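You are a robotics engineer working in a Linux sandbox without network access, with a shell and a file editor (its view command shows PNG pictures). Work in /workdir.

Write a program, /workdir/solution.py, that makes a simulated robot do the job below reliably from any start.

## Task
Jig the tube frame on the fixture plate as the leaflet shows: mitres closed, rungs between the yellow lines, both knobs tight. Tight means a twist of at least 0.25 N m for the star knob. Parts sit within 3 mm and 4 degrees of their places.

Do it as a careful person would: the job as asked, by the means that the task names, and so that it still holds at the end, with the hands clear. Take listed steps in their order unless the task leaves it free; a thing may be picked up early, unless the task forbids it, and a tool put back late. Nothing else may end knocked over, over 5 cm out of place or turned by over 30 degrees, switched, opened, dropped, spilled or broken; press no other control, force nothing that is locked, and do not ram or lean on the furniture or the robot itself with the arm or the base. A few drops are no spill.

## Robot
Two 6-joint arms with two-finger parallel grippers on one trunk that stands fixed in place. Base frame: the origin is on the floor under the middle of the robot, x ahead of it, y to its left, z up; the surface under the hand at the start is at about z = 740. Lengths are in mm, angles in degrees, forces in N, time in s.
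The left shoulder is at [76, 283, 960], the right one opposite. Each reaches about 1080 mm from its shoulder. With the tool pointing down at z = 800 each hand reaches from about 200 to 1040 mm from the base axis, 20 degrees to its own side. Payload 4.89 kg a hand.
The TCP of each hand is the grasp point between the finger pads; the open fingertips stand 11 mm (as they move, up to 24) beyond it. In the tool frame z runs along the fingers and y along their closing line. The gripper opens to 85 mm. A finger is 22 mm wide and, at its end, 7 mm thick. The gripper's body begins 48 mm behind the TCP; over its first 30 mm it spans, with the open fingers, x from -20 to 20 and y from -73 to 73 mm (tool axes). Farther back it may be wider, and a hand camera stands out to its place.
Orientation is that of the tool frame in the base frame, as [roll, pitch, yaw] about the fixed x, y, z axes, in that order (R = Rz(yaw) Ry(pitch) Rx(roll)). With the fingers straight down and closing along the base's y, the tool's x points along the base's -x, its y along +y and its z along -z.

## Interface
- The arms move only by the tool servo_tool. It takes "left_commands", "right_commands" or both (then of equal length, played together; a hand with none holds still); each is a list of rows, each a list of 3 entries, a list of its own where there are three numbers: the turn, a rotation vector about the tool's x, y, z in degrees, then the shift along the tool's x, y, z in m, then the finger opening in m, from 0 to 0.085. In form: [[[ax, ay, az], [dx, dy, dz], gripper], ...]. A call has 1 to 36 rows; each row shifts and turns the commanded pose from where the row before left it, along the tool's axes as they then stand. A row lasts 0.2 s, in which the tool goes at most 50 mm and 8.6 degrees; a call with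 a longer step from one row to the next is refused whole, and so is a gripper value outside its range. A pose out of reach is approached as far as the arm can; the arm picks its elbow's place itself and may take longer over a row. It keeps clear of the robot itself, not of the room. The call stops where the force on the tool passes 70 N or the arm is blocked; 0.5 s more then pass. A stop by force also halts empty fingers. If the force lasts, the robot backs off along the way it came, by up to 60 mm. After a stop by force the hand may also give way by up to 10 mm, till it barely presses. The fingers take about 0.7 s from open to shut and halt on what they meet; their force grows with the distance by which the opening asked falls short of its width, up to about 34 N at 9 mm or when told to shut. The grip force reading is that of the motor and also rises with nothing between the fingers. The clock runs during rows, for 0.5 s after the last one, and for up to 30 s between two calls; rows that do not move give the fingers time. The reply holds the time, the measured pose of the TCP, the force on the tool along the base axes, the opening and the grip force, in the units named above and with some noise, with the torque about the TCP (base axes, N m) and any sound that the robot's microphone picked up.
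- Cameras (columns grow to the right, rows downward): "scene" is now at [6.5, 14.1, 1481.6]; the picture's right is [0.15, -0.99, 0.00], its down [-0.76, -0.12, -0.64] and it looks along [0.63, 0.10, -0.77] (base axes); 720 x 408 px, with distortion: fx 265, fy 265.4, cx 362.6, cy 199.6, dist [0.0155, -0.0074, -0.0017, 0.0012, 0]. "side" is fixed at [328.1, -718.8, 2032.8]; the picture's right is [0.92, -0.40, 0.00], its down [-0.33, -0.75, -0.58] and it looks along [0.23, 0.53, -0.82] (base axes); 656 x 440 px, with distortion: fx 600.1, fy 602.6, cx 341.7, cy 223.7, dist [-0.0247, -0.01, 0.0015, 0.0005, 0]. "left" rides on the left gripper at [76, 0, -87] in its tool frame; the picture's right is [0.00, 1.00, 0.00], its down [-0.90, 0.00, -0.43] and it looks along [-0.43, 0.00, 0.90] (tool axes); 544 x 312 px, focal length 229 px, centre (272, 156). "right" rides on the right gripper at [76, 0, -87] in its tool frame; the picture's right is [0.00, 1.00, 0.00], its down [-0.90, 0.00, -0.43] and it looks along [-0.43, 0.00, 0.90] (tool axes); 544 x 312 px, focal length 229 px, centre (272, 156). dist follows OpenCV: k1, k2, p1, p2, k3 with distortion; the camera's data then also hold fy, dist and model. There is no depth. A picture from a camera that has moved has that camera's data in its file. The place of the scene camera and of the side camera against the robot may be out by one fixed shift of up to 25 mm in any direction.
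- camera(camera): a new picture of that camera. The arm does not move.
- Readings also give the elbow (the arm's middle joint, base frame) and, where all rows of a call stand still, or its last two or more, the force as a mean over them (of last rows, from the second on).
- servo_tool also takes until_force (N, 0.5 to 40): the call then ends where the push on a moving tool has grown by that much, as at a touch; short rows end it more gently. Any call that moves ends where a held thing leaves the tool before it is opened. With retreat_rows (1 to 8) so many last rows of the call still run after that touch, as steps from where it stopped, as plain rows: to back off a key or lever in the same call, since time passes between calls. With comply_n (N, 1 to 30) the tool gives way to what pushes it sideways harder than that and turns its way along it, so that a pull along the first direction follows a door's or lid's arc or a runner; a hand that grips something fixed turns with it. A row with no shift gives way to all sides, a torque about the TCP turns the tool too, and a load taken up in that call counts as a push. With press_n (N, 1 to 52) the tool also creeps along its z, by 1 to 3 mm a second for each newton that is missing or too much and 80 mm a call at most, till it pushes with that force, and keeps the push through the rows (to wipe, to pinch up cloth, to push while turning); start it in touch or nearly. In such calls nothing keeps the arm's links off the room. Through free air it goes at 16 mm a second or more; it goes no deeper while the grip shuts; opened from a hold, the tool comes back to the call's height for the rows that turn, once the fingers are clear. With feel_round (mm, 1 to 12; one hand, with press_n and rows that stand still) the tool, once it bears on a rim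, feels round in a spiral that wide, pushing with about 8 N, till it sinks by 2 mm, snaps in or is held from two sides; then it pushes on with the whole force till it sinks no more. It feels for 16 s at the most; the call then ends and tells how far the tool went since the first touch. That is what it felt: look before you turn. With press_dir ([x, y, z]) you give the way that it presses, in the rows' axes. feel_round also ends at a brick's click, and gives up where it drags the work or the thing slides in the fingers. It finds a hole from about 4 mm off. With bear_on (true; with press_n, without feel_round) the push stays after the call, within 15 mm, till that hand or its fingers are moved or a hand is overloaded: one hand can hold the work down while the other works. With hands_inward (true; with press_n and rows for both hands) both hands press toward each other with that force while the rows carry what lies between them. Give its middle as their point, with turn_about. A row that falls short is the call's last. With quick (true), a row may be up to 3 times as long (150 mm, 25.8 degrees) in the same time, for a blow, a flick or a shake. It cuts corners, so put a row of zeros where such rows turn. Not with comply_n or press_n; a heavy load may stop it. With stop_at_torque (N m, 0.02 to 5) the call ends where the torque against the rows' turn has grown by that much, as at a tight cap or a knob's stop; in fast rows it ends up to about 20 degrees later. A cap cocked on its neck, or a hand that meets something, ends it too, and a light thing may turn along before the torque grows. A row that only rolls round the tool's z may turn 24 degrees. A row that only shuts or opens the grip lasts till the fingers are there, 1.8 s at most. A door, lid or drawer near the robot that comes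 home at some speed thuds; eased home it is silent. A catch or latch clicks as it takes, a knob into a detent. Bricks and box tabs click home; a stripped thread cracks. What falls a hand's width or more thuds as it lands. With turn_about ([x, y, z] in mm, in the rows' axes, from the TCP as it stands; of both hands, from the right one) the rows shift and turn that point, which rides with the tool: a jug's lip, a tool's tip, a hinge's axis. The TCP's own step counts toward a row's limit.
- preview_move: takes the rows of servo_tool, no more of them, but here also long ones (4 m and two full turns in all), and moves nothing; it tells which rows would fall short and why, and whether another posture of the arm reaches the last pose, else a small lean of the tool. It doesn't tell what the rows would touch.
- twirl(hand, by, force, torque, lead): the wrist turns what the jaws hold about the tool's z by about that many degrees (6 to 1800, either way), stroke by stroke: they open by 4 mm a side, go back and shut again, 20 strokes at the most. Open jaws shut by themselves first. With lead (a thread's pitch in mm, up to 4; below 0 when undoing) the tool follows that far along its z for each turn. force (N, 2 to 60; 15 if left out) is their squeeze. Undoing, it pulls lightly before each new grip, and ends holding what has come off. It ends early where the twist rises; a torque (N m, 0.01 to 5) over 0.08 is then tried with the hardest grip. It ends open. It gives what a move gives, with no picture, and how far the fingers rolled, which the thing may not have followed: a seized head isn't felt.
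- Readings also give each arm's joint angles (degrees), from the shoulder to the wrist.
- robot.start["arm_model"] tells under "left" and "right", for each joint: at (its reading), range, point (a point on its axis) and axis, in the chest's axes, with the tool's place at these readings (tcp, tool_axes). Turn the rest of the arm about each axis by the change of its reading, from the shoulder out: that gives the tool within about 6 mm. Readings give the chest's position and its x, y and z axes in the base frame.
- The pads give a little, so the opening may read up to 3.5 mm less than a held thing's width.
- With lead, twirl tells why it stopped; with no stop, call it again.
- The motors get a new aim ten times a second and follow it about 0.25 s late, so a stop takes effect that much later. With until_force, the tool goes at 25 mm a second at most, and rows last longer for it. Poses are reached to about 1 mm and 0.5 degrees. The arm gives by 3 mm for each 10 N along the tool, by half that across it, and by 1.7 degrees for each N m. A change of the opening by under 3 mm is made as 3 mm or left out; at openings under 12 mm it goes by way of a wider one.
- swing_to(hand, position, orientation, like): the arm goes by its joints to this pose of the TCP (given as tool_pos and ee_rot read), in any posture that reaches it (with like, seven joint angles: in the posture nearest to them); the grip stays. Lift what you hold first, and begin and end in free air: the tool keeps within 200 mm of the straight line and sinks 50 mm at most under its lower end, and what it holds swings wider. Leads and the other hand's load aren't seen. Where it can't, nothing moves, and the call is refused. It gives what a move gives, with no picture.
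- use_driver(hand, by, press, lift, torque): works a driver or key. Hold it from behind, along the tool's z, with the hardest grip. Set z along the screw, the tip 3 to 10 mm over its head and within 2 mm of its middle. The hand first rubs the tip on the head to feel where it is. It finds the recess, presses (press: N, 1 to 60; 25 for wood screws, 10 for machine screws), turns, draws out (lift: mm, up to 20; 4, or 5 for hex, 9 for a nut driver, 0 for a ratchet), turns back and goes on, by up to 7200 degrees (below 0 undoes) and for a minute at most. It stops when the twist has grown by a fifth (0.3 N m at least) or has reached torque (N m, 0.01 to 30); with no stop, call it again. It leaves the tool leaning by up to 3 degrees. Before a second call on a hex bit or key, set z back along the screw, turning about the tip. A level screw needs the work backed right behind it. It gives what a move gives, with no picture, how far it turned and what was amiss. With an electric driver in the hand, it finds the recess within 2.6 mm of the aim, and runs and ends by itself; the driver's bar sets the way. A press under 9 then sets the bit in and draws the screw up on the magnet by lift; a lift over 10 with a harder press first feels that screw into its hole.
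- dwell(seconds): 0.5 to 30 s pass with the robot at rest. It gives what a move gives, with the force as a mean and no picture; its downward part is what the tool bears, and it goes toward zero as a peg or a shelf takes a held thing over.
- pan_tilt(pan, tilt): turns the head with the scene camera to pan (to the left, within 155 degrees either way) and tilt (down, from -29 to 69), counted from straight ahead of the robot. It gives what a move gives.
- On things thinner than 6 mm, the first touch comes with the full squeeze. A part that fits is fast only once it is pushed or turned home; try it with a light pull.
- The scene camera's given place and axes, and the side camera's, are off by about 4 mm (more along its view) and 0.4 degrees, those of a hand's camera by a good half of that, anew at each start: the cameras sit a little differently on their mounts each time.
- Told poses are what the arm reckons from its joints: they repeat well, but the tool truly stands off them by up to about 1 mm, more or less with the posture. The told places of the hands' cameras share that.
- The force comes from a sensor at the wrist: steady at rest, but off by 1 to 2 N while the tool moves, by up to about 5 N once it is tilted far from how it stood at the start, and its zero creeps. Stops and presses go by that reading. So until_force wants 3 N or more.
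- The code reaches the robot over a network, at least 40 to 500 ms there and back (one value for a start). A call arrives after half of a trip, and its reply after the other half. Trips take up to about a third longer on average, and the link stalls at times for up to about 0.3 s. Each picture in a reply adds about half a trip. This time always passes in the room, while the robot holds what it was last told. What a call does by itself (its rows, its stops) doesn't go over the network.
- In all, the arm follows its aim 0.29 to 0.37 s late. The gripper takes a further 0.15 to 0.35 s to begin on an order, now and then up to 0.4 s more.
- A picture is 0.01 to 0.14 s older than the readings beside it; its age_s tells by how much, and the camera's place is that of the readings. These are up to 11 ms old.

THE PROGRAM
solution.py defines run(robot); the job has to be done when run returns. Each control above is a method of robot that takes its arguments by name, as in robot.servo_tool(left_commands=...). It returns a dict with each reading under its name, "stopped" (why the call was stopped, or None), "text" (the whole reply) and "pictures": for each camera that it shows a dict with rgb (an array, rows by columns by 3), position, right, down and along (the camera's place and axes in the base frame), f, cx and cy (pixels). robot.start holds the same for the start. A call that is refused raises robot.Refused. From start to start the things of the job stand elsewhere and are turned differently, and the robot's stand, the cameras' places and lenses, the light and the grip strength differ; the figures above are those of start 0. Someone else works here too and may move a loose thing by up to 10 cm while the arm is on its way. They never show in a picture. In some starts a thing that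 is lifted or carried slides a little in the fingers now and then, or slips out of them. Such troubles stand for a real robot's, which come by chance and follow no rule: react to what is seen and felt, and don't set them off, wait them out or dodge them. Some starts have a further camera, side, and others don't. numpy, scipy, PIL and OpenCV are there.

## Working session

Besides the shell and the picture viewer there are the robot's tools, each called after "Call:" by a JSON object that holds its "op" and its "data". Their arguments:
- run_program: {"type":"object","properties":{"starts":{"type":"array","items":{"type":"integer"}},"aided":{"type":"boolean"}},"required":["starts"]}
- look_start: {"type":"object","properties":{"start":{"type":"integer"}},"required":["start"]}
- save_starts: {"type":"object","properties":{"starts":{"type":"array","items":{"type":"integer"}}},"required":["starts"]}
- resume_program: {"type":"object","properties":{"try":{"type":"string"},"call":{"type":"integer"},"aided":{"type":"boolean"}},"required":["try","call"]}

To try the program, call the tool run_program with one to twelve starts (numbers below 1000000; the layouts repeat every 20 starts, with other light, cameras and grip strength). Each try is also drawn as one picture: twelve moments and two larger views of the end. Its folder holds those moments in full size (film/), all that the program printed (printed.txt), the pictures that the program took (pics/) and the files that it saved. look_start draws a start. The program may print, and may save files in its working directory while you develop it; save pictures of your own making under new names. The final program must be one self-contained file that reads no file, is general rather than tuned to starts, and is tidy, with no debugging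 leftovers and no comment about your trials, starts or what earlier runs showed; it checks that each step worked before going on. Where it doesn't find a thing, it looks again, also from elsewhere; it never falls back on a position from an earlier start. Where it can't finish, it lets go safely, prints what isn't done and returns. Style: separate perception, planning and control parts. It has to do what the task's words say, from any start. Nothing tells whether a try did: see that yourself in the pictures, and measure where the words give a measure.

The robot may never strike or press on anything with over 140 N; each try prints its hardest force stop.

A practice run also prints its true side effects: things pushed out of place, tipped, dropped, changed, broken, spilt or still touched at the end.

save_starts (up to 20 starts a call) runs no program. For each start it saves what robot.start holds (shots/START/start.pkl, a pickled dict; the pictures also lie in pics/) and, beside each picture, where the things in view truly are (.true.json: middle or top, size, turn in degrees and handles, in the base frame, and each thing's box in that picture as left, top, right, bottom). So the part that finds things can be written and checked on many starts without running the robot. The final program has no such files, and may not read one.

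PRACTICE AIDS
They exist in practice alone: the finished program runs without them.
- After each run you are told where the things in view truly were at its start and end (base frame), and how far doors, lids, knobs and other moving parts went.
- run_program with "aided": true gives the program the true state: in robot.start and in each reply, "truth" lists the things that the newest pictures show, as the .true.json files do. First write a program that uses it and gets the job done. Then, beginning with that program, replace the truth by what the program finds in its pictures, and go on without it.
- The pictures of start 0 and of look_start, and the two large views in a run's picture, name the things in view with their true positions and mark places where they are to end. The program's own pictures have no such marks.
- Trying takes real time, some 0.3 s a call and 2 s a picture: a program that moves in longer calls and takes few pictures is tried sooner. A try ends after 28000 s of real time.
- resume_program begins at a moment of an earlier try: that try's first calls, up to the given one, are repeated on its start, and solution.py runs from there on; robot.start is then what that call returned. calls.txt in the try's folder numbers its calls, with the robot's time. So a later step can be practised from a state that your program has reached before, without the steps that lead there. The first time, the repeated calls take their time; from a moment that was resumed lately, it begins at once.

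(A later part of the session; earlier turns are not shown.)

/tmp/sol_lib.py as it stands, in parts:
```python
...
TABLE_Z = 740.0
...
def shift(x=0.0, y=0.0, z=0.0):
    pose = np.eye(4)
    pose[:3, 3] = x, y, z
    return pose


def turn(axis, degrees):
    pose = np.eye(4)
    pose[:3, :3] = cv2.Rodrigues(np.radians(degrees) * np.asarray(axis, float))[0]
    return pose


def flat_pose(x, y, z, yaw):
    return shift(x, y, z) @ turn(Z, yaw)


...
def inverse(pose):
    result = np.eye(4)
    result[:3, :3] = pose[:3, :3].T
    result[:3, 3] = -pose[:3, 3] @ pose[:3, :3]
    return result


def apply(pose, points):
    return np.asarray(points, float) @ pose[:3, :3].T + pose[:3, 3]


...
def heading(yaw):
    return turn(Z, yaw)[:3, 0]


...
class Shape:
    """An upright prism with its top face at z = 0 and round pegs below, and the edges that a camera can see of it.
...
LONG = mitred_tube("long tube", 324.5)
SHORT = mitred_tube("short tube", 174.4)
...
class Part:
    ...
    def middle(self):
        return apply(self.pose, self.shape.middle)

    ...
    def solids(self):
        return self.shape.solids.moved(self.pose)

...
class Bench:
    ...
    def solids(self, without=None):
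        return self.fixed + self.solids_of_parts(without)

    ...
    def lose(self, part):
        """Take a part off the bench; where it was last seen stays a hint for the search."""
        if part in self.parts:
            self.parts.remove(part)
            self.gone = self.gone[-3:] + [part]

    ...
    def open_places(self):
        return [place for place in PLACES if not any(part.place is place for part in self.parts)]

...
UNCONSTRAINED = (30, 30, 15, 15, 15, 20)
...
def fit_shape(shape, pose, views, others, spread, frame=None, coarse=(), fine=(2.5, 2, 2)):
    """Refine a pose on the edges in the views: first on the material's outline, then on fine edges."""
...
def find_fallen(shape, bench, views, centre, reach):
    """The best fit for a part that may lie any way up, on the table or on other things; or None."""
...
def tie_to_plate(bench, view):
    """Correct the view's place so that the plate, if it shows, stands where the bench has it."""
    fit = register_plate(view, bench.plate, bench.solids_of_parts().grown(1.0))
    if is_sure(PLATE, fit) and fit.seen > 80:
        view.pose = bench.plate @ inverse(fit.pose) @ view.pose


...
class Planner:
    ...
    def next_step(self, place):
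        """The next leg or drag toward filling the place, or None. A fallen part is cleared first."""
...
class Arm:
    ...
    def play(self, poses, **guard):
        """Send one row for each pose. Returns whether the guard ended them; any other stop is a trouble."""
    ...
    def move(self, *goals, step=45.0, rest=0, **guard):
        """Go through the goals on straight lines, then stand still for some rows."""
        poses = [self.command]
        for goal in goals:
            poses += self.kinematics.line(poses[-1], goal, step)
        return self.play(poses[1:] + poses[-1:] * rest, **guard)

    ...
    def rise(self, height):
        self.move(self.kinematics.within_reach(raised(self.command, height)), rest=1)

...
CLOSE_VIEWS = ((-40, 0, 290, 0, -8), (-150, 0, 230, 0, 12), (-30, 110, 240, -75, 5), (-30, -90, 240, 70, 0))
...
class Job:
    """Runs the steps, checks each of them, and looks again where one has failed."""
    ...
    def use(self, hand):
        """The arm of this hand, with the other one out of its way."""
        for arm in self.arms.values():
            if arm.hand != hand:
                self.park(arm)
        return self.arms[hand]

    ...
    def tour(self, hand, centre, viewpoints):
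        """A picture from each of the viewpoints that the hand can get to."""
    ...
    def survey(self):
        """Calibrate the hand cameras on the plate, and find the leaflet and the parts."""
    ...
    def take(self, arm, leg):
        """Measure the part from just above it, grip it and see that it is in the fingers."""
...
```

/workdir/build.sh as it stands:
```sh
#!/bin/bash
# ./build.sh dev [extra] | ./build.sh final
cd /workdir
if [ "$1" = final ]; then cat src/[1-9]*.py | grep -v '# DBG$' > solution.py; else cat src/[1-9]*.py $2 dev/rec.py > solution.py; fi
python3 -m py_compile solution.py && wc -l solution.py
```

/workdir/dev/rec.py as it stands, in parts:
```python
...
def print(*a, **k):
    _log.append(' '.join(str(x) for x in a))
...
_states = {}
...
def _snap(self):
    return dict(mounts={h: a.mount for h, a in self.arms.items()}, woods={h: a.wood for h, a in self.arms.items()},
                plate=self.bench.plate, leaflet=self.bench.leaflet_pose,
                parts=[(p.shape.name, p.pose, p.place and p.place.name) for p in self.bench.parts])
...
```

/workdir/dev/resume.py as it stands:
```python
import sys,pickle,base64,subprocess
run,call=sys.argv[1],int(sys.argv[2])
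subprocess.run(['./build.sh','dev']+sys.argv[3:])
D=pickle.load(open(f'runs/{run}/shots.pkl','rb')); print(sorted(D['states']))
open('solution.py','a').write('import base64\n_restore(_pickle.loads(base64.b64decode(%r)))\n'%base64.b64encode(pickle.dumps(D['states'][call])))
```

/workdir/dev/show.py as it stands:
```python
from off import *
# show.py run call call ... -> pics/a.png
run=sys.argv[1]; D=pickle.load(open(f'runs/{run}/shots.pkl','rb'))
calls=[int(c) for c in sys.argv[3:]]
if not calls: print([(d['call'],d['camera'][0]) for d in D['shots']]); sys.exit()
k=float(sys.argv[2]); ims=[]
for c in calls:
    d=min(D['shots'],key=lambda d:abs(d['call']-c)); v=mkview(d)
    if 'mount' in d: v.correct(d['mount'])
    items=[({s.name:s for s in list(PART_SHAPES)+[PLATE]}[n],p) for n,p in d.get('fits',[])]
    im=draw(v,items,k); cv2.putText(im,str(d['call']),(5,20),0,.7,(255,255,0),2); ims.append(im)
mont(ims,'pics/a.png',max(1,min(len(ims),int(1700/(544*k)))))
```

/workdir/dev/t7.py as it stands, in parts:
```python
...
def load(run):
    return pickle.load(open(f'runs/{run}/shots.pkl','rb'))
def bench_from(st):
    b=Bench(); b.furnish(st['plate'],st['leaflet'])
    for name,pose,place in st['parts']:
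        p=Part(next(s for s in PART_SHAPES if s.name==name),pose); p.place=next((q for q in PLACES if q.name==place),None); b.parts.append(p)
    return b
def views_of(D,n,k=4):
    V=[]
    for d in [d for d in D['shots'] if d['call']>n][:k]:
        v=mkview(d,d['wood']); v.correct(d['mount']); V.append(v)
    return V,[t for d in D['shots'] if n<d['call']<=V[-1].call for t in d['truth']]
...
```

View /workdir/pics/a.png

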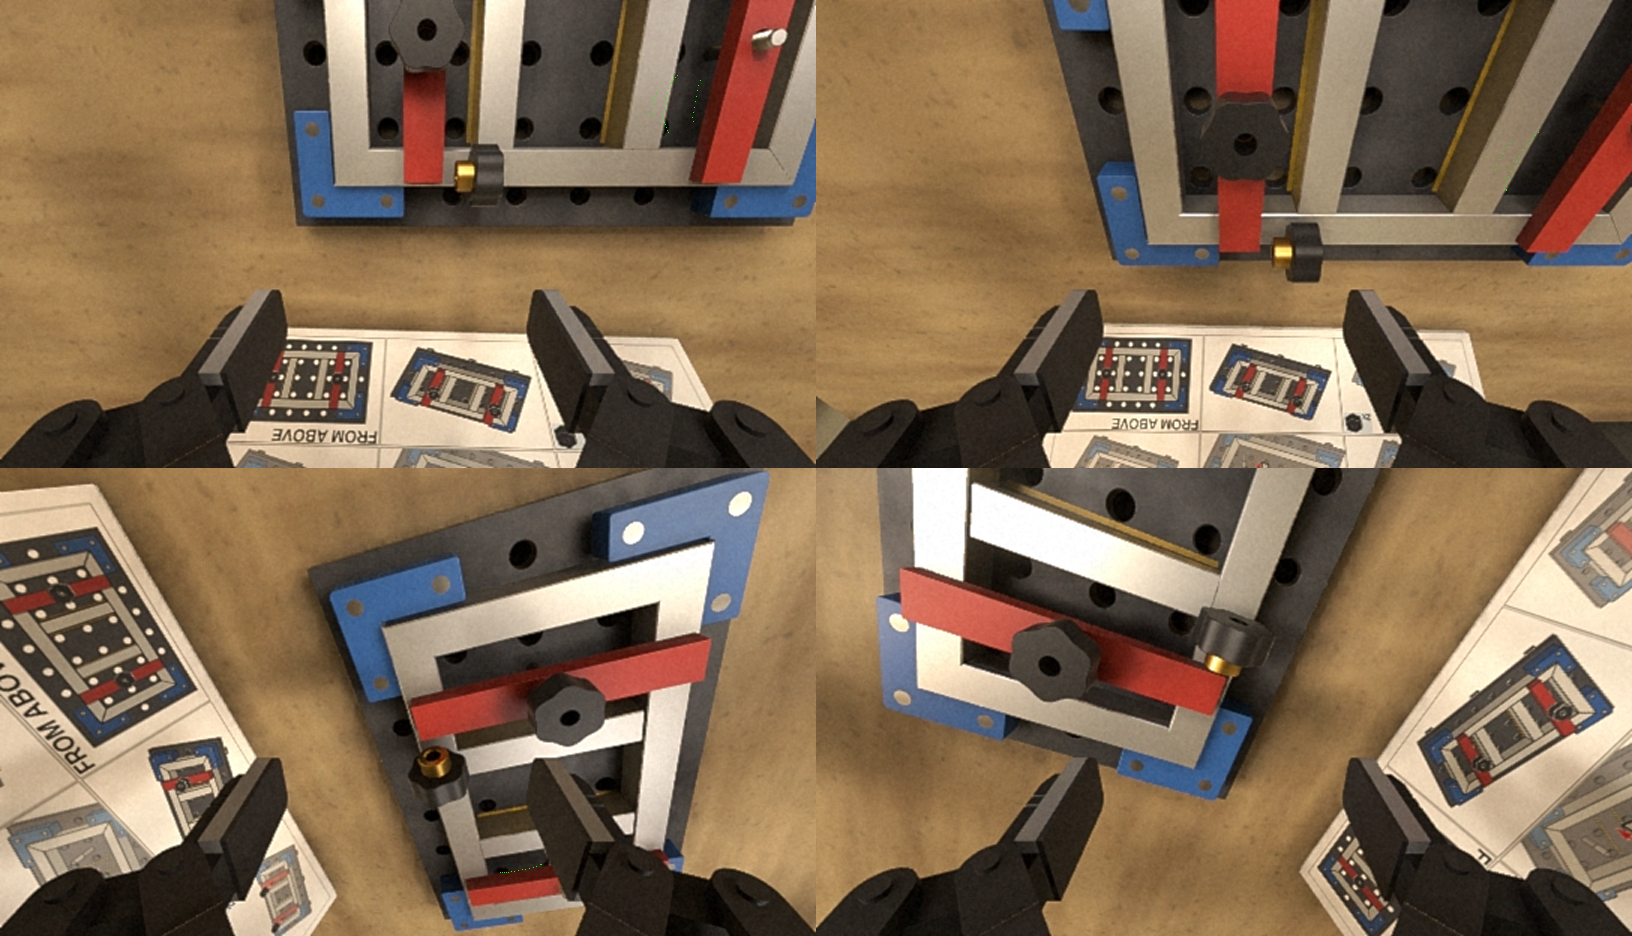

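```bash
cd /workdir && grep -n "^\[\|confirm\|fallen\|TROUBLE" runs/021_start1/log.txt | sed -n 22,50p | cut -c1-160
```

```text
98:[173] far long tube: right direct cost 2.4 [843. 112. 786.]
99:    confirm [ 1.27  0.32 -0.1 ] s1.00 w1.00 n238
110:[192] near long tube: left direct cost 2.1 [865. 355. 752.]
111:    confirm [-0.57 -0.25  0.11] s0.99 w1.00 n232
116:  TROUBLE 200 ('long tube', array([820., 222., 830.]))
126:  fallen long tube [762.9 225.9 773.5] tilt 90.9 s0.76 w1.00 n937
129:[209] near long tube: left stage cost 11.1 [763. 226. 774.]
130:    confirm [ 1.93 -0.    0.  ] s0.70 w0.11 n235
132:  TROUBLE 211 ('long tube', array([763., 226., 774.]))
141:  fallen long tube [763.1 226.  773.8] tilt 88.2 s0.77 w1.00 n987
145:[220] near long tube: left stage cost 10.9 [763. 226. 774.]
146:    confirm [ 2.03 -0.01  0.  ] s0.81 w0.44 n197
148:  TROUBLE 222 ('long tube', array([763., 226., 774.]))
157:  fallen long tube [753.3 249.3 773.6] tilt 91.9 s0.77 w1.00 n848
161:[231] near long tube: left stage cost 10.9 [753. 249. 774.]
162:    confirm [-0.22  0.01 -0.  ] s0.67 w0.00 n219
164:  TROUBLE 233 ('long tube', array([753., 249., 774.]))
173:  fallen long tube [753.4 249.1 773.6] tilt 91.9 s0.76 w1.00 n871
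176:[242] near long tube: left stage cost 11.2 [753. 249. 774.]
177:    confirm [0.87 0.   0.  ] s0.93 w0.78 n177
194:  fallen long tube [545.9 -63.6 756.7] tilt 46.9 s0.94 w1.00 n833
207:[308] near long tube: right stage cost 13.3 [546. -64. 757.]
208:    confirm [-0.64  0.   -0.2 ] s0.96 w1.00 n252
211:[319] near long tube: left direct cost 0.2 [560.   0. 752.]
212:    confirm [-0.95  3.31 -0.51] s1.00 w1.00 n231
223:[337] right short tube: left direct cost 0.9 [730. 412. 752.]
224:    confirm [-0.7  -0.08 -0.29] s0.97 w1.00 n146
229:  TROUBLE 345 ('short tube', array([802., -57., 847.]))
240:  fallen short tube [ 774.7 -141.4  774.3] tilt 89.3 s0.81 w1.00 n579
```

```bash
cd /workdir && python3 dev/show.py 021_start1 1.5 205 207 211 222 233 244
```

```text
(no output)
```

View /workdir/pics/a.png

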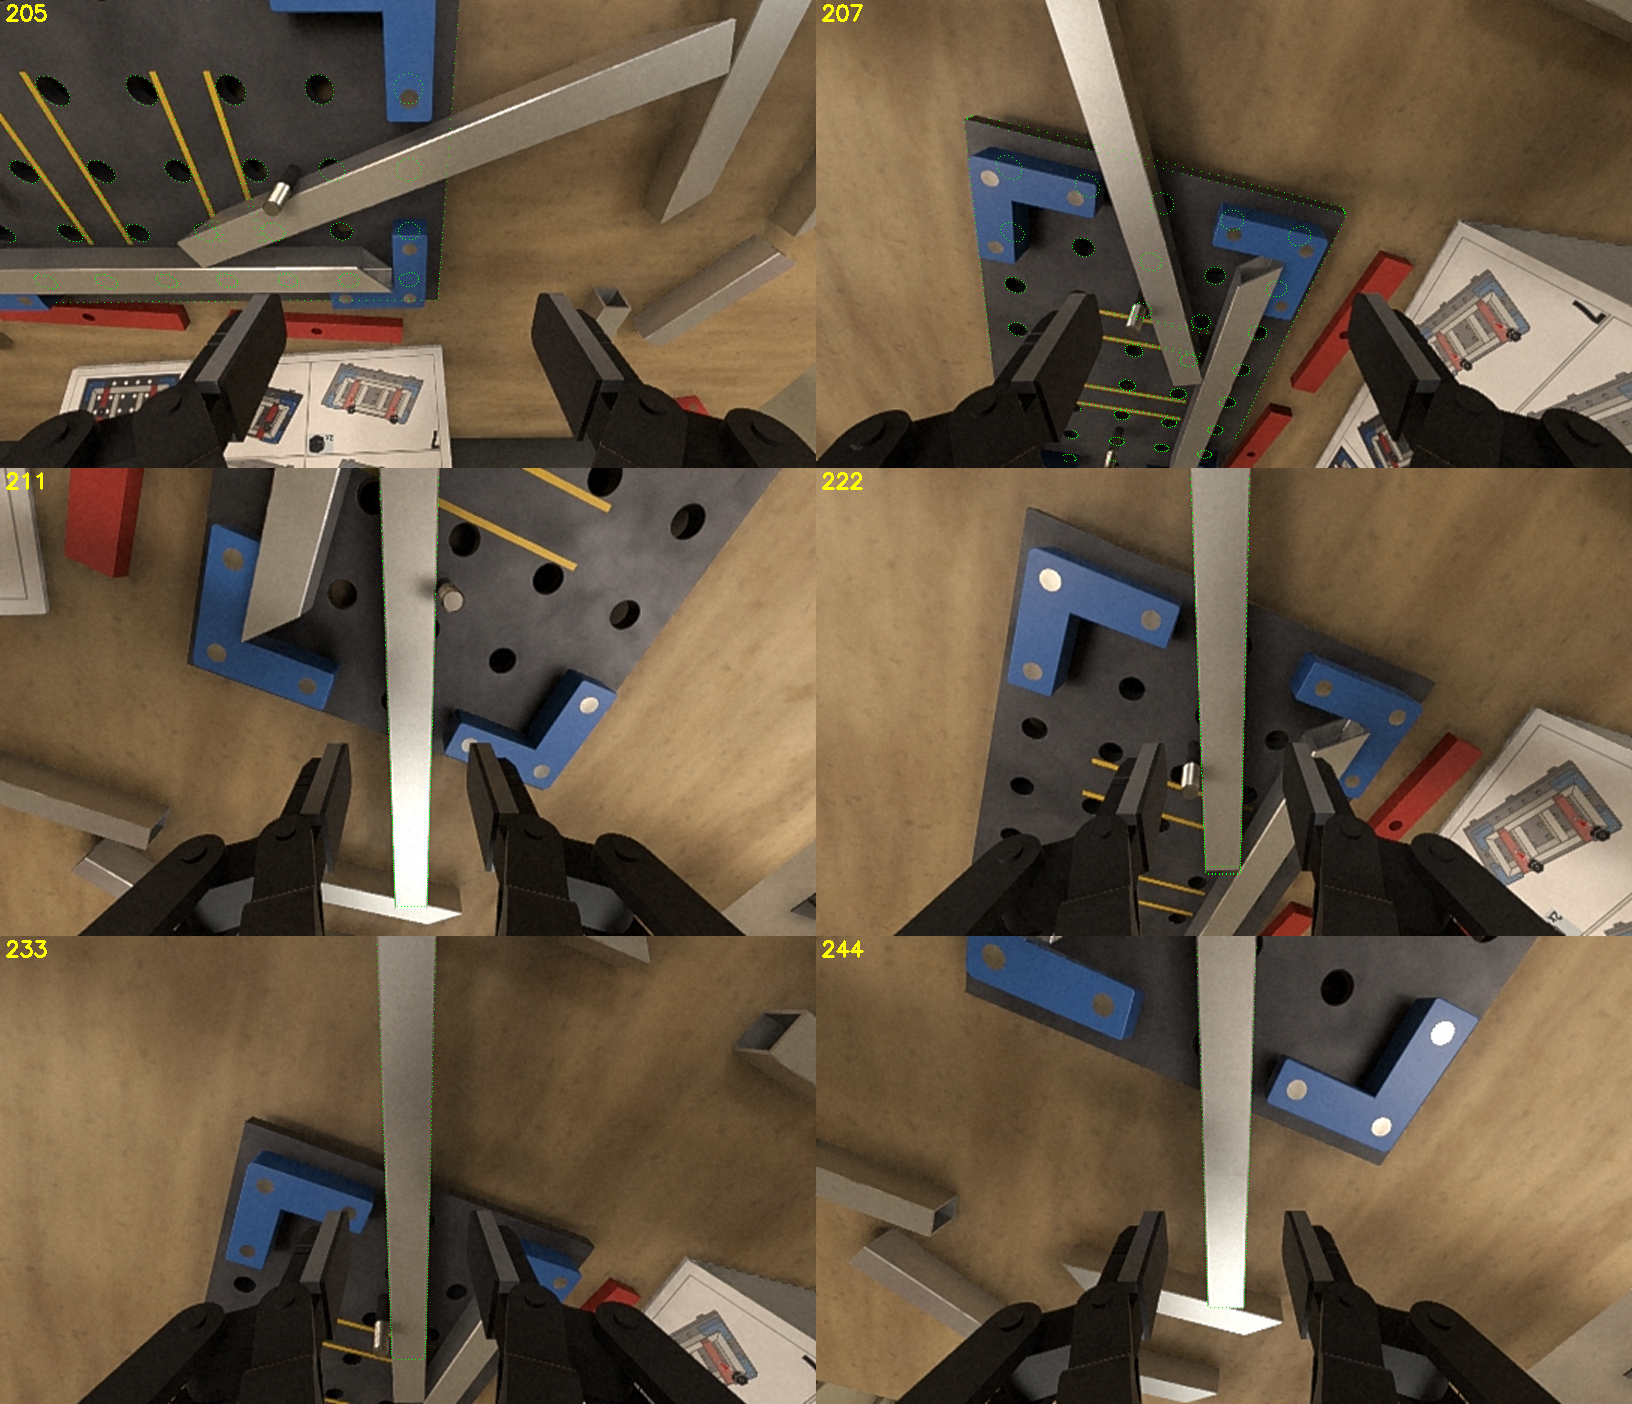

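```bash
cd /workdir && cat > dev/t11.py <<'E'
from t7 import *
D=load('021_start1')
def blunt(length,b):
    h=length/2
    return Shape('t','steel',[(25-h,-12.5),(h-25,-12.5),(h-b,12.5-b),(h-b,12.5),(b-h,12.5),(b-h,12.5-b)],25)
ns=[n for n,s in D['states'].items() if 'review' in s]; print(ns)
for n,sh,L in ((200,LONG,324.5),(211,LONG,324.5),(345,SHORT,174.4)):
    st=D['states'][n]; b=bench_from(st); V,T=views_of(D,n)
    for v in V: tie_to_plate(b,v)
    f=find_fallen(sh,b,V,np.r_[st['review'][1][:2],740],220); print(n,f[1:],apply(f.pose,sh.middle),f.pose[2,:3])
    for bl in (0.3,1,1.5,2,2.5,3):
        s=blunt(L,bl)
        g=max((fit_shape(s,f.pose@shift(dx),V,b.solids(),UNCONSTRAINED,fine=(3,2,2,2)) for dx in (-3,0,3)),key=lambda g:g.support)
        print('   ',bl,'s%.2f e%.2f n%d'%g[1:],apply(g.pose,sh.middle))
E
python3 dev/t11.py
```

```text
[52, 70, 164, 201, 212, 223, 234, 253, 346, 366, 385, 420, 476, 493, 510, 527, 562, 622, 645, 667, 722, 745, 811, 862, 886, 908, 958, 982, 1049, 1072, 1134, 1158, 1211, 1234, 1285, 1309, 1365, 1388, 1405, 1429, 1474, 1497, 1554, 1579, 1629, 1652, 1690, 1714, 1775, 1798, 1849, 1873, 1914, 1937, 1993, 2017]Traceback (most recent call last):
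  File "/workdir/dev/t11.py", line 8, in <module>
    st=D['states'][n]; b=bench_from(st); V,T=views_of(D,n)
       ~~~~~~~~~~~^^^
KeyError: 200
```

```bash
cd /workdir && sed -i 's/((200,LONG,324.5),(211,LONG,324.5),(345,SHORT,174.4))/((201,LONG,324.5),(212,LONG,324.5),(346,SHORT,174.4))/; s/; print(ns)//' dev/t11.py && python3 dev/t11.py
```

```text
201 (0.7587061619141265, 1.0, 937) [762.93 225.85 773.52] [-0.    1.   -0.02]
    0.3 s0.79 e1.00 n939 [763.7  224.01 773.5 ]
    1 s0.75 e1.00 n934 [763.98 223.35 773.5 ]
    1.5 s0.79 e1.00 n936 [764.19 222.87 773.5 ]
    2 s0.79 e1.00 n938 [764.31 222.56 773.53]
    2.5 s0.77 e1.00 n933 [764.55 222.   773.51]
    3 s0.77 e1.00 n935 [764.77 221.48 773.49]
212 (0.7944444444444444, 0.7777777777777778, 990) [763.29 225.42 773.81] [ 0.    1.   -0.03]
    0.3 s0.78 e1.00 n987 [762.95 226.21 773.83]
    1 s0.76 e1.00 n981 [763.95 223.85 773.75]
    1.5 s0.76 e1.00 n982 [764.15 223.38 773.75]
    2 s0.76 e1.00 n982 [764.32 222.97 773.76]
    2.5 s0.75 e1.00 n976 [762.04 228.44 773.72]
    3 s0.78 e1.00 n977 [764.74 222.   773.75]
346 (0.8148148148148148, 1.0, 579) [ 774.75 -141.4   774.29] [-0.01  1.    0.01]
    0.3 s0.91 e1.00 n579 [ 774.68 -141.23  774.38]
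    1 s0.87 e0.89 n572 [ 774.54 -140.89  774.5 ]
    1.5 s0.83 e1.00 n573 [ 774.3  -140.08  774.34]
    2 s0.83 e1.00 n573 [ 774.15 -139.63  774.37]
    2.5 s0.82 e1.00 n567 [ 774.01 -139.12  774.35]
    3 s0.76 e1.00 n567 [ 773.87 -138.65  774.35]
```

```bash
cd /workdir && python3 - <<'E'
import pickle,glob
for r in ['015_start4','019_start4','020_start4','021_start0','021_start19']:
    D=pickle.load(open(f'runs/{r}/shots.pkl','rb'))
    print(r,[n for n,s in D.get('states',{}).items() if 'review' in s])
E
grep -n "knob" runs/021_start0/log.txt runs/021_start19/log.txt runs/020_start4/log.txt | grep -v "check\|  found" | cut -c1-170
```

```text
015_start4 [212, 308, 342, 363, 387]
019_start4 [0, 17, 34, 51, 63, 75, 91]
020_start4 [0, 20]
021_start0 [51, 84, 161, 179, 266, 283, 335]
021_start19 [52, 69, 85, 214, 250, 307, 326, 359, 377]
runs/021_start0/log.txt:19:  fallen star knob [ 783.1 -169.2  752.4] tilt 2.2 s0.96 w1.00 n218
runs/021_start0/log.txt:46:  fallen star knob [ 799.7 -250.1  752.9] tilt 1.9 s0.87 w1.00 n181
runs/021_start0/log.txt:255:[378] right star knob: right direct cost 0.1 [ 784. -169.  752.]
runs/021_start0/log.txt:272:[399] left star knob: right direct cost 0.1 [ 800. -250.  753.]
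runs/021_start0/log.txt:288:The frame is jigged and both knobs are tight.
runs/021_start19/log.txt:257:[368] right star knob: right direct cost 0.0 [ 843. -290.  753.]
runs/021_start19/log.txt:261:  DROP star knob [ 771. -206.  827.]
runs/021_start19/log.txt:262:Looking again, as the star knob has been dropped on purpose.
runs/021_start19/log.txt:263:  TROUBLE 376 ('star knob', array([ 771., -206.,  827.]))
runs/021_start19/log.txt:268:  fallen star knob [ 769.6 -223.6  797.4] tilt 43.3 s0.95 w1.00 n207
runs/021_start19/log.txt:269:       true star knob [770.0, -224.0, 798.0] -19.0 44
runs/021_start19/log.txt:270:[385] right star knob: right direct cost 0.1 [ 770. -224.  797.]
runs/021_start19/log.txt:286:[405] left star knob: right direct cost 0.2 [ 923. -389.  753.]
runs/021_start19/log.txt:302:The frame is jigged and both knobs are tight.
runs/020_start4/log.txt:5:  fallen star knob [697.3  27.3 794.8] tilt 142.3 s0.78 w1.00 n200
runs/020_start4/log.txt:6:[9] left star knob: left stage cost 9.1 [697.  27. 795.]
runs/020_start4/log.txt:13:  fallen star knob [460.9   1.2 758.8] tilt 90.2 s1.00 w1.00 n161
runs/020_start4/log.txt:14:       true star knob [461.0, 1.0, 760.0] 58.0 90
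runs/020_start4/log.txt:25:[44] left star knob: right stage cost 6.7 [461.   1. 759.]
runs/020_start4/log.txt:29:[56] left star knob: left direct cost 0.0 [ 460. -180.  753.]
runs/020_start4/log.txt:45:The frame is jigged and both knobs are tight.
```

```bash
cd /workdir && cat > dev/t_knob.py <<'E'

import os
def _work(self):
    self.survey()
    rng = np.random.default_rng(int.from_bytes(os.urandom(4), 'little'))
    for k in range(2):
        place = [p for p in self.bench.open_places()][0]
        step = self.planner.next_step(place)
        arm = self.use(step.hand)
        self.take(arm, step)
        x, y = (rng.uniform(-55, 55), rng.uniform(-35, 35)) if k == 0 else (rng.uniform(-120, 120), rng.choice([-1, 1]) * rng.uniform(60, 190))
        goal = self.bench.plate @ flat_pose(x, y, 100, 0)
        goal[:3, :3] = arm.part.pose[:3, :3]
        route = self.planner.route(arm.hand, arm.command, goal @ inverse(arm.in_hand), arm.opening, arm.part, arm.in_hand)
        arm.move(*route[:-1], step=40)
        c = arm.command[:3, 3]
        arm.move(shift(*c) @ turn(heading(rng.uniform(0, 360)), rng.uniform(0, 25)) @ shift(*-c) @ arm.command)
        part = arm.part; arm.part = None; arm.opening = 65
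        arm.play([arm.command] * 5)
        arm.rise(80)
        self.bench.lose(part)
        n = _rec.n; _states[n] = dict(_snap(self), review=(arm.hand, part.middle))
        self.tour(arm.hand, np.r_[part.middle[:2], TABLE_Z], CLOSE_VIEWS)
        print([(t['centre'], t['tilt']) for t in _rec.last['truth'] if t['name'] == 'star knob'])
Job.work = _work
Job.withdraw = lambda self: None
E
python3 - <<'E'
import pickle,glob
for r in ['021_start18','021_start19','021_start0','015_start12','015_start13','015_start14','015_start16']:
    D=pickle.load(open(f'runs/{r}/shots.pkl','rb'))
    print(r,[n for n,s in D.get('states',{}).items() if 'review' not in s and sum(p[2] is not None for p in s['parts'])==12])
E
python3 dev/resume.py 021_start0 378 dev/t_knob.py | tail -1 | cut -c1-50; sed -n 376,380p runs/021_start0/calls.txt | cut -c1-120
```

```text
021_start18 [477]
021_start19 [367, 385]
021_start0 [378]
015_start12 [268]
015_start13 [252]
015_start14 [262]
015_start16 [353]
[42, 51, 59, 75, 84, 92, 108, 125, 135, 152, 161, 
376 875.3 s servo_tool
377 877.2 s servo_tool
378 877.5 s camera
379 883.5 s servo_tool
380 883.8 s camera
```

Call:
{"op": "resume_program", "data": {"try": "021_start0", "call": 378, "aided": true}}

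```text
start 0: the program ran to its end; ended at 958 s after 36 calls; force stops 0; side effects: none; picture: runs/022_start0/film.png
truly, at the start (base frame, mm): corner stop middle [460.0, -152.0, 756.0], turned 140.0 degrees; corner stop middle [803.0, -384.0, 756.0], turned 123.0 degrees; corner stop middle [674.0, -358.0, 756.0], turned -150.0 degrees; corner stop middle [697.0, -221.0, 756.0], turned -77.0 degrees; long mitred tube middle [618.0, 286.0, 752.0], turned 3.0 degrees; short mitred tube middle [569.0, 422.0, 752.0], turned 3.0 degrees; square-cut rung middle [807.0, 421.0, 752.0], turned 9.0 degrees; red clamp bar middle [859.0, 147.0, 746.0], turned -94.0 degrees; long mitred tube middle [731.0, 359.0, 752.0], turned -4.0 degrees; short mitred tube middle [643.0, 518.0, 752.0], turned -14.0 degrees; square-cut rung middle [881.0, 484.0, 752.0], turned -13.0 degrees; red clamp bar middle [845.0, -55.0, 746.0], turned -90.0 degrees; star knob middle [783.0, -170.0, 753.0], turned -22.0 degrees; star knob middle [796.0, -268.0, 753.0], turned 60.0 degrees
truly, at the end (base frame, mm): corner stop middle [750.0, -100.0, 766.0], turned -90.0 degrees; corner stop middle [750.0, 200.0, 766.0], turned 0.0 degrees; corner stop middle [600.0, -100.0, 766.0], turned -180.0 degrees; corner stop middle [600.0, 200.0, 766.0], turned 90.0 degrees; long mitred tube middle [599.0, 50.0, 774.0], turned -90.0 degrees; short mitred tube middle [675.0, -99.0, 774.0], turned 0.0 degrees; square-cut rung middle [675.0, 100.0, 774.0], turned 0.0 degrees; red clamp bar middle [675.0, -50.0, 793.0], turned 0.0 degrees; long mitred tube middle [751.0, 50.0, 774.0], turned 90.0 degrees; short mitred tube middle [675.0, 199.0, 774.0], turned 180.0 degrees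; square-cut rung middle [674.0, -2.0, 774.0], turned -1.0 degrees; red clamp bar middle [676.0, 150.0, 793.0], turned -180.0 degrees; star knob middle [631.0, 30.0, 781.0], turned 180.0 degrees; star knob middle [624.0, 121.0, 796.0], turned 74.0 degrees; tube frame leaflet middle [1016.0, -38.0, 873.0], turned -89.0 degrees
```

Call:
{"op": "resume_program", "data": {"try": "021_start0", "call": 378, "aided": true}}

```text
start 0: the program ran to its end; ended at 956 s after 36 calls; force stops 0; side effects: fj knob1 on the floor; picture: runs/023_start0/film.png
truly, at the start (base frame, mm): corner stop middle [460.0, -152.0, 756.0], turned 140.0 degrees; corner stop middle [803.0, -384.0, 756.0], turned 123.0 degrees; corner stop middle [674.0, -358.0, 756.0], turned -150.0 degrees; corner stop middle [697.0, -221.0, 756.0], turned -77.0 degrees; long mitred tube middle [618.0, 286.0, 752.0], turned 3.0 degrees; short mitred tube middle [569.0, 422.0, 752.0], turned 3.0 degrees; square-cut rung middle [807.0, 421.0, 752.0], turned 9.0 degrees; red clamp bar middle [859.0, 147.0, 746.0], turned -94.0 degrees; long mitred tube middle [731.0, 359.0, 752.0], turned -4.0 degrees; short mitred tube middle [643.0, 518.0, 752.0], turned -14.0 degrees; square-cut rung middle [881.0, 484.0, 752.0], turned -13.0 degrees; red clamp bar middle [845.0, -55.0, 746.0], turned -90.0 degrees; star knob middle [783.0, -170.0, 753.0], turned -22.0 degrees; star knob middle [796.0, -268.0, 753.0], turned 60.0 degrees
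truly, at the end (base frame, mm): corner stop middle [750.0, -100.0, 766.0], turned -90.0 degrees; corner stop middle [750.0, 200.0, 766.0], turned 0.0 degrees; corner stop middle [600.0, -100.0, 766.0], turned -180.0 degrees; corner stop middle [600.0, 200.0, 766.0], turned 90.0 degrees; long mitred tube middle [599.0, 50.0, 774.0], turned -90.0 degrees; short mitred tube middle [675.0, -99.0, 774.0], turned 0.0 degrees; square-cut rung middle [674.0, 104.0, 774.0], turned -2.0 degrees; red clamp bar middle [675.0, -50.0, 793.0], turned 0.0 degrees; long mitred tube middle [751.0, 50.0, 774.0], turned 90.0 degrees; short mitred tube middle [675.0, 199.0, 774.0], turned 180.0 degrees; square-cut rung middle [674.0, -9.0, 774.0], turned 0.0 degrees; red clamp bar middle [676.0, 150.0, 793.0], turned -180.0 degrees; star knob middle [717.0, 25.0, 781.0], turned 2.0 degrees; star knob middle [962.0, -645.0, 20.0], turned 4.0 degrees; tube frame leaflet middle [1016.0, -38.0, 873.0], turned -89.0 degrees
```

Call:
{"op": "resume_program", "data": {"try": "021_start0", "call": 378, "aided": true}}

```text
start 0: the program ran to its end; ended at 955 s after 36 calls; force stops 0; side effects: none; picture: runs/024_start0/film.png
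truly, at the start (base frame, mm): corner stop middle [460.0, -152.0, 756.0], turned 140.0 degrees; corner stop middle [803.0, -384.0, 756.0], turned 123.0 degrees; corner stop middle [674.0, -358.0, 756.0], turned -150.0 degrees; corner stop middle [697.0, -221.0, 756.0], turned -77.0 degrees; long mitred tube middle [618.0, 286.0, 752.0], turned 3.0 degrees; short mitred tube middle [569.0, 422.0, 752.0], turned 3.0 degrees; square-cut rung middle [807.0, 421.0, 752.0], turned 9.0 degrees; red clamp bar middle [859.0, 147.0, 746.0], turned -94.0 degrees; long mitred tube middle [731.0, 359.0, 752.0], turned -4.0 degrees; short mitred tube middle [643.0, 518.0, 752.0], turned -14.0 degrees; square-cut rung middle [881.0, 484.0, 752.0], turned -13.0 degrees; red clamp bar middle [845.0, -55.0, 746.0], turned -90.0 degrees; star knob middle [783.0, -170.0, 753.0], turned -22.0 degrees; star knob middle [796.0, -268.0, 753.0], turned 60.0 degrees
truly, at the end (base frame, mm): corner stop middle [750.0, -100.0, 766.0], turned -90.0 degrees; corner stop middle [750.0, 200.0, 766.0], turned 0.0 degrees; corner stop middle [600.0, -100.0, 766.0], turned -180.0 degrees; corner stop middle [600.0, 200.0, 766.0], turned 90.0 degrees; long mitred tube middle [599.0, 50.0, 774.0], turned -90.0 degrees; short mitred tube middle [675.0, -99.0, 774.0], turned 0.0 degrees; square-cut rung middle [675.0, 101.0, 774.0], turned 0.0 degrees; red clamp bar middle [675.0, -49.0, 793.0], turned 0.0 degrees; long mitred tube middle [751.0, 50.0, 774.0], turned 90.0 degrees; short mitred tube middle [675.0, 199.0, 774.0], turned 180.0 degrees; square-cut rung middle [674.0, -1.0, 774.0], turned 0.0 degrees; red clamp bar middle [676.0, 150.0, 793.0], turned -180.0 degrees; star knob middle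 [663.0, 67.0, 775.0], turned -170.0 degrees; star knob middle [624.0, -82.0, 802.0], turned 80.0 degrees; tube frame leaflet middle [1016.0, -38.0, 873.0], turned -89.0 degrees
```

```bash
cd /workdir && python3 dev/resume.py 021_start18 477 dev/t_knob.py >/dev/null
```

```text
(no output)
```

Call:
{"op": "resume_program", "data": {"try": "021_start18", "call": 477, "aided": true}}

```text
start 18: the program ran to its end; ended at 1080 s after 37 calls; force stops 0; side effects: none; picture: runs/025_start18/film.png
truly, at the start (base frame, mm): corner stop middle [480.0, -199.0, 756.0], turned 72.0 degrees; corner stop middle [552.0, -498.0, 756.0], turned -156.0 degrees; corner stop middle [715.0, -259.0, 756.0], turned 19.0 degrees; corner stop middle [677.0, -461.0, 756.0], turned 50.0 degrees; long mitred tube middle [688.0, 247.0, 752.0], turned 4.0 degrees; short mitred tube middle [640.0, 377.0, 752.0], turned 0.0 degrees; square-cut rung middle [812.0, 376.0, 752.0], turned 1.0 degrees; red clamp bar middle [853.0, 86.0, 746.0], turned -91.0 degrees; long mitred tube middle [691.0, 311.0, 752.0], turned 3.0 degrees; short mitred tube middle [635.0, 470.0, 752.0], turned 15.0 degrees; square-cut rung middle [826.0, 446.0, 752.0], turned -10.0 degrees; red clamp bar middle [855.0, -151.0, 746.0], turned 100.0 degrees; star knob middle [835.0, -281.0, 753.0], turned -84.0 degrees; star knob middle [840.0, -365.0, 753.0], turned -160.0 degrees; tube frame leaflet middle [1007.0, -66.0, 873.0], turned -92.0 degrees
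truly, at the end (base frame, mm): corner stop middle [600.0, -150.0, 766.0], turned -180.0 degrees; corner stop middle [750.0, -150.0, 766.0], turned -90.0 degrees; corner stop middle [750.0, 150.0, 766.0], turned 0.0 degrees; corner stop middle [600.0, 150.0, 766.0], turned 90.0 degrees; long mitred tube middle [599.0, 0.0, 774.0], turned -90.0 degrees; short mitred tube middle [675.0, 149.0, 774.0], turned 180.0 degrees; square-cut rung middle [676.0, -51.0, 774.0], turned 0.0 degrees; red clamp bar middle [674.0, 100.0, 793.0], turned 0.0 degrees; long mitred tube middle [751.0, 0.0, 774.0], turned 90.0 degrees; short mitred tube middle [675.0, -149.0, 774.0], turned 0.0 degrees; square-cut rung middle [676.0, 49.0, 774.0], turned 0.0 degrees; red clamp bar middle [674.0, -100.0, 793.0], turned -180.0 degrees; star knob middle [465.0, -41.0, 753.0], turned -143.0 degrees; star knob middle [682.0, 16.0, 775.0], turned -138.0 degrees; tube frame leaflet middle [1007.0, -66.0, 873.0], turned -92.0 degrees
```

Call:
{"op": "resume_program", "data": {"try": "021_start18", "call": 477, "aided": true}}

```text
start 18: the program ran to its end; ended at 1080 s after 37 calls; force stops 0; side effects: none; picture: runs/026_start18/film.png
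truly, at the start (base frame, mm): corner stop middle [480.0, -199.0, 756.0], turned 72.0 degrees; corner stop middle [552.0, -498.0, 756.0], turned -156.0 degrees; corner stop middle [715.0, -259.0, 756.0], turned 19.0 degrees; corner stop middle [677.0, -461.0, 756.0], turned 50.0 degrees; long mitred tube middle [688.0, 247.0, 752.0], turned 4.0 degrees; short mitred tube middle [640.0, 377.0, 752.0], turned 0.0 degrees; square-cut rung middle [812.0, 376.0, 752.0], turned 1.0 degrees; red clamp bar middle [853.0, 86.0, 746.0], turned -91.0 degrees; long mitred tube middle [691.0, 311.0, 752.0], turned 3.0 degrees; short mitred tube middle [635.0, 470.0, 752.0], turned 15.0 degrees; square-cut rung middle [826.0, 446.0, 752.0], turned -10.0 degrees; red clamp bar middle [855.0, -151.0, 746.0], turned 100.0 degrees; star knob middle [835.0, -281.0, 753.0], turned -84.0 degrees; star knob middle [840.0, -365.0, 753.0], turned -160.0 degrees; tube frame leaflet middle [1007.0, -66.0, 873.0], turned -92.0 degrees
truly, at the end (base frame, mm): corner stop middle [600.0, -150.0, 766.0], turned -180.0 degrees; corner stop middle [750.0, -150.0, 766.0], turned -90.0 degrees; corner stop middle [750.0, 150.0, 766.0], turned 0.0 degrees; corner stop middle [600.0, 150.0, 766.0], turned 90.0 degrees; long mitred tube middle [599.0, 0.0, 774.0], turned -90.0 degrees; short mitred tube middle [675.0, 149.0, 774.0], turned 180.0 degrees; square-cut rung middle [676.0, -51.0, 774.0], turned 0.0 degrees; red clamp bar middle [674.0, 100.0, 793.0], turned 0.0 degrees; long mitred tube middle [751.0, 0.0, 774.0], turned 90.0 degrees; short mitred tube middle [675.0, -149.0, 774.0], turned 0.0 degrees; square-cut rung middle [676.0, 49.0, 774.0], turned 0.0 degrees; red clamp bar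 middle [674.0, -100.0, 793.0], turned -180.0 degrees; star knob middle [862.0, 133.0, 753.0], turned -42.0 degrees; star knob middle [678.0, -16.0, 778.0], turned 160.0 degrees; tube frame leaflet middle [1007.0, -66.0, 873.0], turned -92.0 degrees
```

Call:
{"op": "resume_program", "data": {"try": "021_start18", "call": 477, "aided": true}}

```text
start 18: the program ran to its end; ended at 1081 s after 37 calls; force stops 0; side effects: none; picture: runs/027_start18/film.png
truly, at the start (base frame, mm): corner stop middle [480.0, -199.0, 756.0], turned 72.0 degrees; corner stop middle [552.0, -498.0, 756.0], turned -156.0 degrees; corner stop middle [715.0, -259.0, 756.0], turned 19.0 degrees; corner stop middle [677.0, -461.0, 756.0], turned 50.0 degrees; long mitred tube middle [688.0, 247.0, 752.0], turned 4.0 degrees; short mitred tube middle [640.0, 377.0, 752.0], turned 0.0 degrees; square-cut rung middle [812.0, 376.0, 752.0], turned 1.0 degrees; red clamp bar middle [853.0, 86.0, 746.0], turned -91.0 degrees; long mitred tube middle [691.0, 311.0, 752.0], turned 3.0 degrees; short mitred tube middle [635.0, 470.0, 752.0], turned 15.0 degrees; square-cut rung middle [826.0, 446.0, 752.0], turned -10.0 degrees; red clamp bar middle [855.0, -151.0, 746.0], turned 100.0 degrees; star knob middle [835.0, -281.0, 753.0], turned -84.0 degrees; star knob middle [840.0, -365.0, 753.0], turned -160.0 degrees; tube frame leaflet middle [1007.0, -66.0, 873.0], turned -92.0 degrees
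truly, at the end (base frame, mm): corner stop middle [600.0, -150.0, 766.0], turned -180.0 degrees; corner stop middle [750.0, -150.0, 766.0], turned -90.0 degrees; corner stop middle [750.0, 150.0, 766.0], turned 0.0 degrees; corner stop middle [600.0, 150.0, 766.0], turned 90.0 degrees; long mitred tube middle [599.0, 0.0, 774.0], turned -90.0 degrees; short mitred tube middle [675.0, 149.0, 774.0], turned 180.0 degrees; square-cut rung middle [676.0, -52.0, 774.0], turned -1.0 degrees; red clamp bar middle [674.0, 100.0, 793.0], turned 0.0 degrees; long mitred tube middle [751.0, 0.0, 774.0], turned 90.0 degrees; short mitred tube middle [675.0, -149.0, 774.0], turned 0.0 degrees; square-cut rung middle [676.0, 49.0, 774.0], turned 0.0 degrees; red clamp bar middle [674.0, -100.0, 793.0], turned -180.0 degrees; star knob middle [716.0, 96.0, 812.0], turned -84.0 degrees; star knob middle [715.0, -20.0, 784.0], turned -66.0 degrees; tube frame leaflet middle [1007.0, -66.0, 873.0], turned -92.0 degrees
```

```bash
cd /workdir && python3 dev/resume.py 015_start13 252 dev/t_knob.py >/dev/null
```

```text
(no output)
```

Call:
{"op": "resume_program", "data": {"try": "015_start13", "call": 252, "aided": true}}

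```text
start 13: the program ran to its end; ended at 597 s after 37 calls; force stops 0; side effects: fj knob1 on the floor; picture: runs/028_start13/film.png
truly, at the start (base frame, mm): corner stop middle [526.0, -317.0, 756.0], turned 67.0 degrees; corner stop middle [597.0, -468.0, 756.0], turned -108.0 degrees; corner stop middle [669.0, -279.0, 756.0], turned -105.0 degrees; corner stop middle [924.0, -365.0, 756.0], turned 43.0 degrees; long mitred tube middle [732.0, 251.0, 752.0], turned 0.0 degrees; short mitred tube middle [579.0, 362.0, 752.0], turned 1.0 degrees; square-cut rung middle [758.0, 351.0, 752.0], turned -10.0 degrees; red clamp bar middle [873.0, 84.0, 746.0], turned -97.0 degrees; long mitred tube middle [748.0, 297.0, 752.0], turned 0.0 degrees; short mitred tube middle [619.0, 412.0, 752.0], turned 1.0 degrees; square-cut rung middle [919.0, 421.0, 752.0], turned -34.0 degrees; red clamp bar middle [877.0, -163.0, 746.0], turned 96.0 degrees; star knob middle [762.0, -287.0, 753.0], turned -99.0 degrees; star knob middle [748.0, -402.0, 753.0], turned 155.0 degrees
truly, at the end (base frame, mm): corner stop middle [600.0, 150.0, 766.0], turned 90.0 degrees; corner stop middle [750.0, -150.0, 766.0], turned -90.0 degrees; corner stop middle [600.0, -150.0, 766.0], turned -180.0 degrees; corner stop middle [750.0, 150.0, 766.0], turned 0.0 degrees; long mitred tube middle [751.0, 1.0, 774.0], turned 90.0 degrees; short mitred tube middle [674.0, 149.0, 774.0], turned 180.0 degrees; square-cut rung middle [675.0, -52.0, 774.0], turned 0.0 degrees; red clamp bar middle [675.0, 99.0, 793.0], turned 0.0 degrees; long mitred tube middle [599.0, 0.0, 774.0], turned -90.0 degrees; short mitred tube middle [675.0, -148.0, 774.0], turned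 0.0 degrees; square-cut rung middle [675.0, 52.0, 774.0], turned -179.0 degrees; red clamp bar middle [676.0, -100.0, 793.0], turned 0.0 degrees; star knob middle [675.0, 21.0, 781.0], turned 22.0 degrees; star knob middle [501.0, 1377.0, 16.0], turned 114.0 degrees; tube frame leaflet middle [1020.0, -58.0, 873.0], turned -88.0 degrees
```

Call:
{"op": "resume_program", "data": {"try": "015_start13", "call": 252, "aided": true}}

```text
start 13: the program ran to its end; ended at 596 s after 37 calls; force stops 0; side effects: none; picture: runs/029_start13/film.png
truly, at the start (base frame, mm): corner stop middle [526.0, -317.0, 756.0], turned 67.0 degrees; corner stop middle [597.0, -468.0, 756.0], turned -108.0 degrees; corner stop middle [669.0, -279.0, 756.0], turned -105.0 degrees; corner stop middle [924.0, -365.0, 756.0], turned 43.0 degrees; long mitred tube middle [732.0, 251.0, 752.0], turned 0.0 degrees; short mitred tube middle [579.0, 362.0, 752.0], turned 1.0 degrees; square-cut rung middle [758.0, 351.0, 752.0], turned -10.0 degrees; red clamp bar middle [873.0, 84.0, 746.0], turned -97.0 degrees; long mitred tube middle [748.0, 297.0, 752.0], turned 0.0 degrees; short mitred tube middle [619.0, 412.0, 752.0], turned 1.0 degrees; square-cut rung middle [919.0, 421.0, 752.0], turned -34.0 degrees; red clamp bar middle [877.0, -163.0, 746.0], turned 96.0 degrees; star knob middle [762.0, -287.0, 753.0], turned -99.0 degrees; star knob middle [748.0, -402.0, 753.0], turned 155.0 degrees
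truly, at the end (base frame, mm): corner stop middle [600.0, 150.0, 766.0], turned 90.0 degrees; corner stop middle [750.0, -150.0, 766.0], turned -90.0 degrees; corner stop middle [600.0, -150.0, 766.0], turned -180.0 degrees; corner stop middle [750.0, 150.0, 766.0], turned 0.0 degrees; long mitred tube middle [751.0, 0.0, 774.0], turned 90.0 degrees; short mitred tube middle [674.0, 149.0, 774.0], turned 180.0 degrees; square-cut rung middle [675.0, -54.0, 774.0], turned -2.0 degrees; red clamp bar middle [675.0, 99.0, 793.0], turned 0.0 degrees; long mitred tube middle [599.0, 0.0, 774.0], turned -90.0 degrees; short mitred tube middle [675.0, -148.0, 774.0], turned 0.0 degrees; square-cut rung middle [675.0, 51.0, 774.0], turned 180.0 degrees; red clamp bar middle [676.0, -100.0, 793.0], turned 0.0 degrees; star knob middle [646.0, -18.0, 775.0], turned -152.0 degrees; star knob middle [719.0, -18.0, 782.0], turned 177.0 degrees; tube frame leaflet middle [1020.0, -58.0, 873.0], turned -88.0 degrees
```

Call:
{"op": "resume_program", "data": {"try": "015_start13", "call": 252, "aided": true}}

```text
start 13: the program ran to its end; ended at 595 s after 37 calls; force stops 0; side effects: none; picture: runs/030_start13/film.png
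truly, at the start (base frame, mm): corner stop middle [526.0, -317.0, 756.0], turned 67.0 degrees; corner stop middle [597.0, -468.0, 756.0], turned -108.0 degrees; corner stop middle [669.0, -279.0, 756.0], turned -105.0 degrees; corner stop middle [924.0, -365.0, 756.0], turned 43.0 degrees; long mitred tube middle [732.0, 251.0, 752.0], turned 0.0 degrees; short mitred tube middle [579.0, 362.0, 752.0], turned 1.0 degrees; square-cut rung middle [758.0, 351.0, 752.0], turned -10.0 degrees; red clamp bar middle [873.0, 84.0, 746.0], turned -97.0 degrees; long mitred tube middle [748.0, 297.0, 752.0], turned 0.0 degrees; short mitred tube middle [619.0, 412.0, 752.0], turned 1.0 degrees; square-cut rung middle [919.0, 421.0, 752.0], turned -34.0 degrees; red clamp bar middle [877.0, -163.0, 746.0], turned 96.0 degrees; star knob middle [762.0, -287.0, 753.0], turned -99.0 degrees; star knob middle [748.0, -402.0, 753.0], turned 155.0 degrees
truly, at the end (base frame, mm): corner stop middle [600.0, 150.0, 766.0], turned 90.0 degrees; corner stop middle [750.0, -150.0, 766.0], turned -90.0 degrees; corner stop middle [600.0, -150.0, 766.0], turned -180.0 degrees; corner stop middle [750.0, 150.0, 766.0], turned 0.0 degrees; long mitred tube middle [751.0, 1.0, 774.0], turned 90.0 degrees; short mitred tube middle [674.0, 149.0, 774.0], turned 180.0 degrees; square-cut rung middle [675.0, -43.0, 774.0], turned -4.0 degrees; red clamp bar middle [675.0, 99.0, 793.0], turned 0.0 degrees; long mitred tube middle [599.0, 0.0, 774.0], turned -90.0 degrees; short mitred tube middle [675.0, -148.0, 774.0], turned 0.0 degrees; square-cut rung middle [675.0, 50.0, 774.0], turned -180.0 degrees; red clamp bar middle [676.0, -101.0, 793.0], turned 0.0 degrees; star knob middle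 [708.0, -4.0, 782.0], turned -92.0 degrees; star knob middle [663.0, -71.0, 785.0], turned 166.0 degrees; tube frame leaflet middle [1020.0, -58.0, 873.0], turned -88.0 degrees
```

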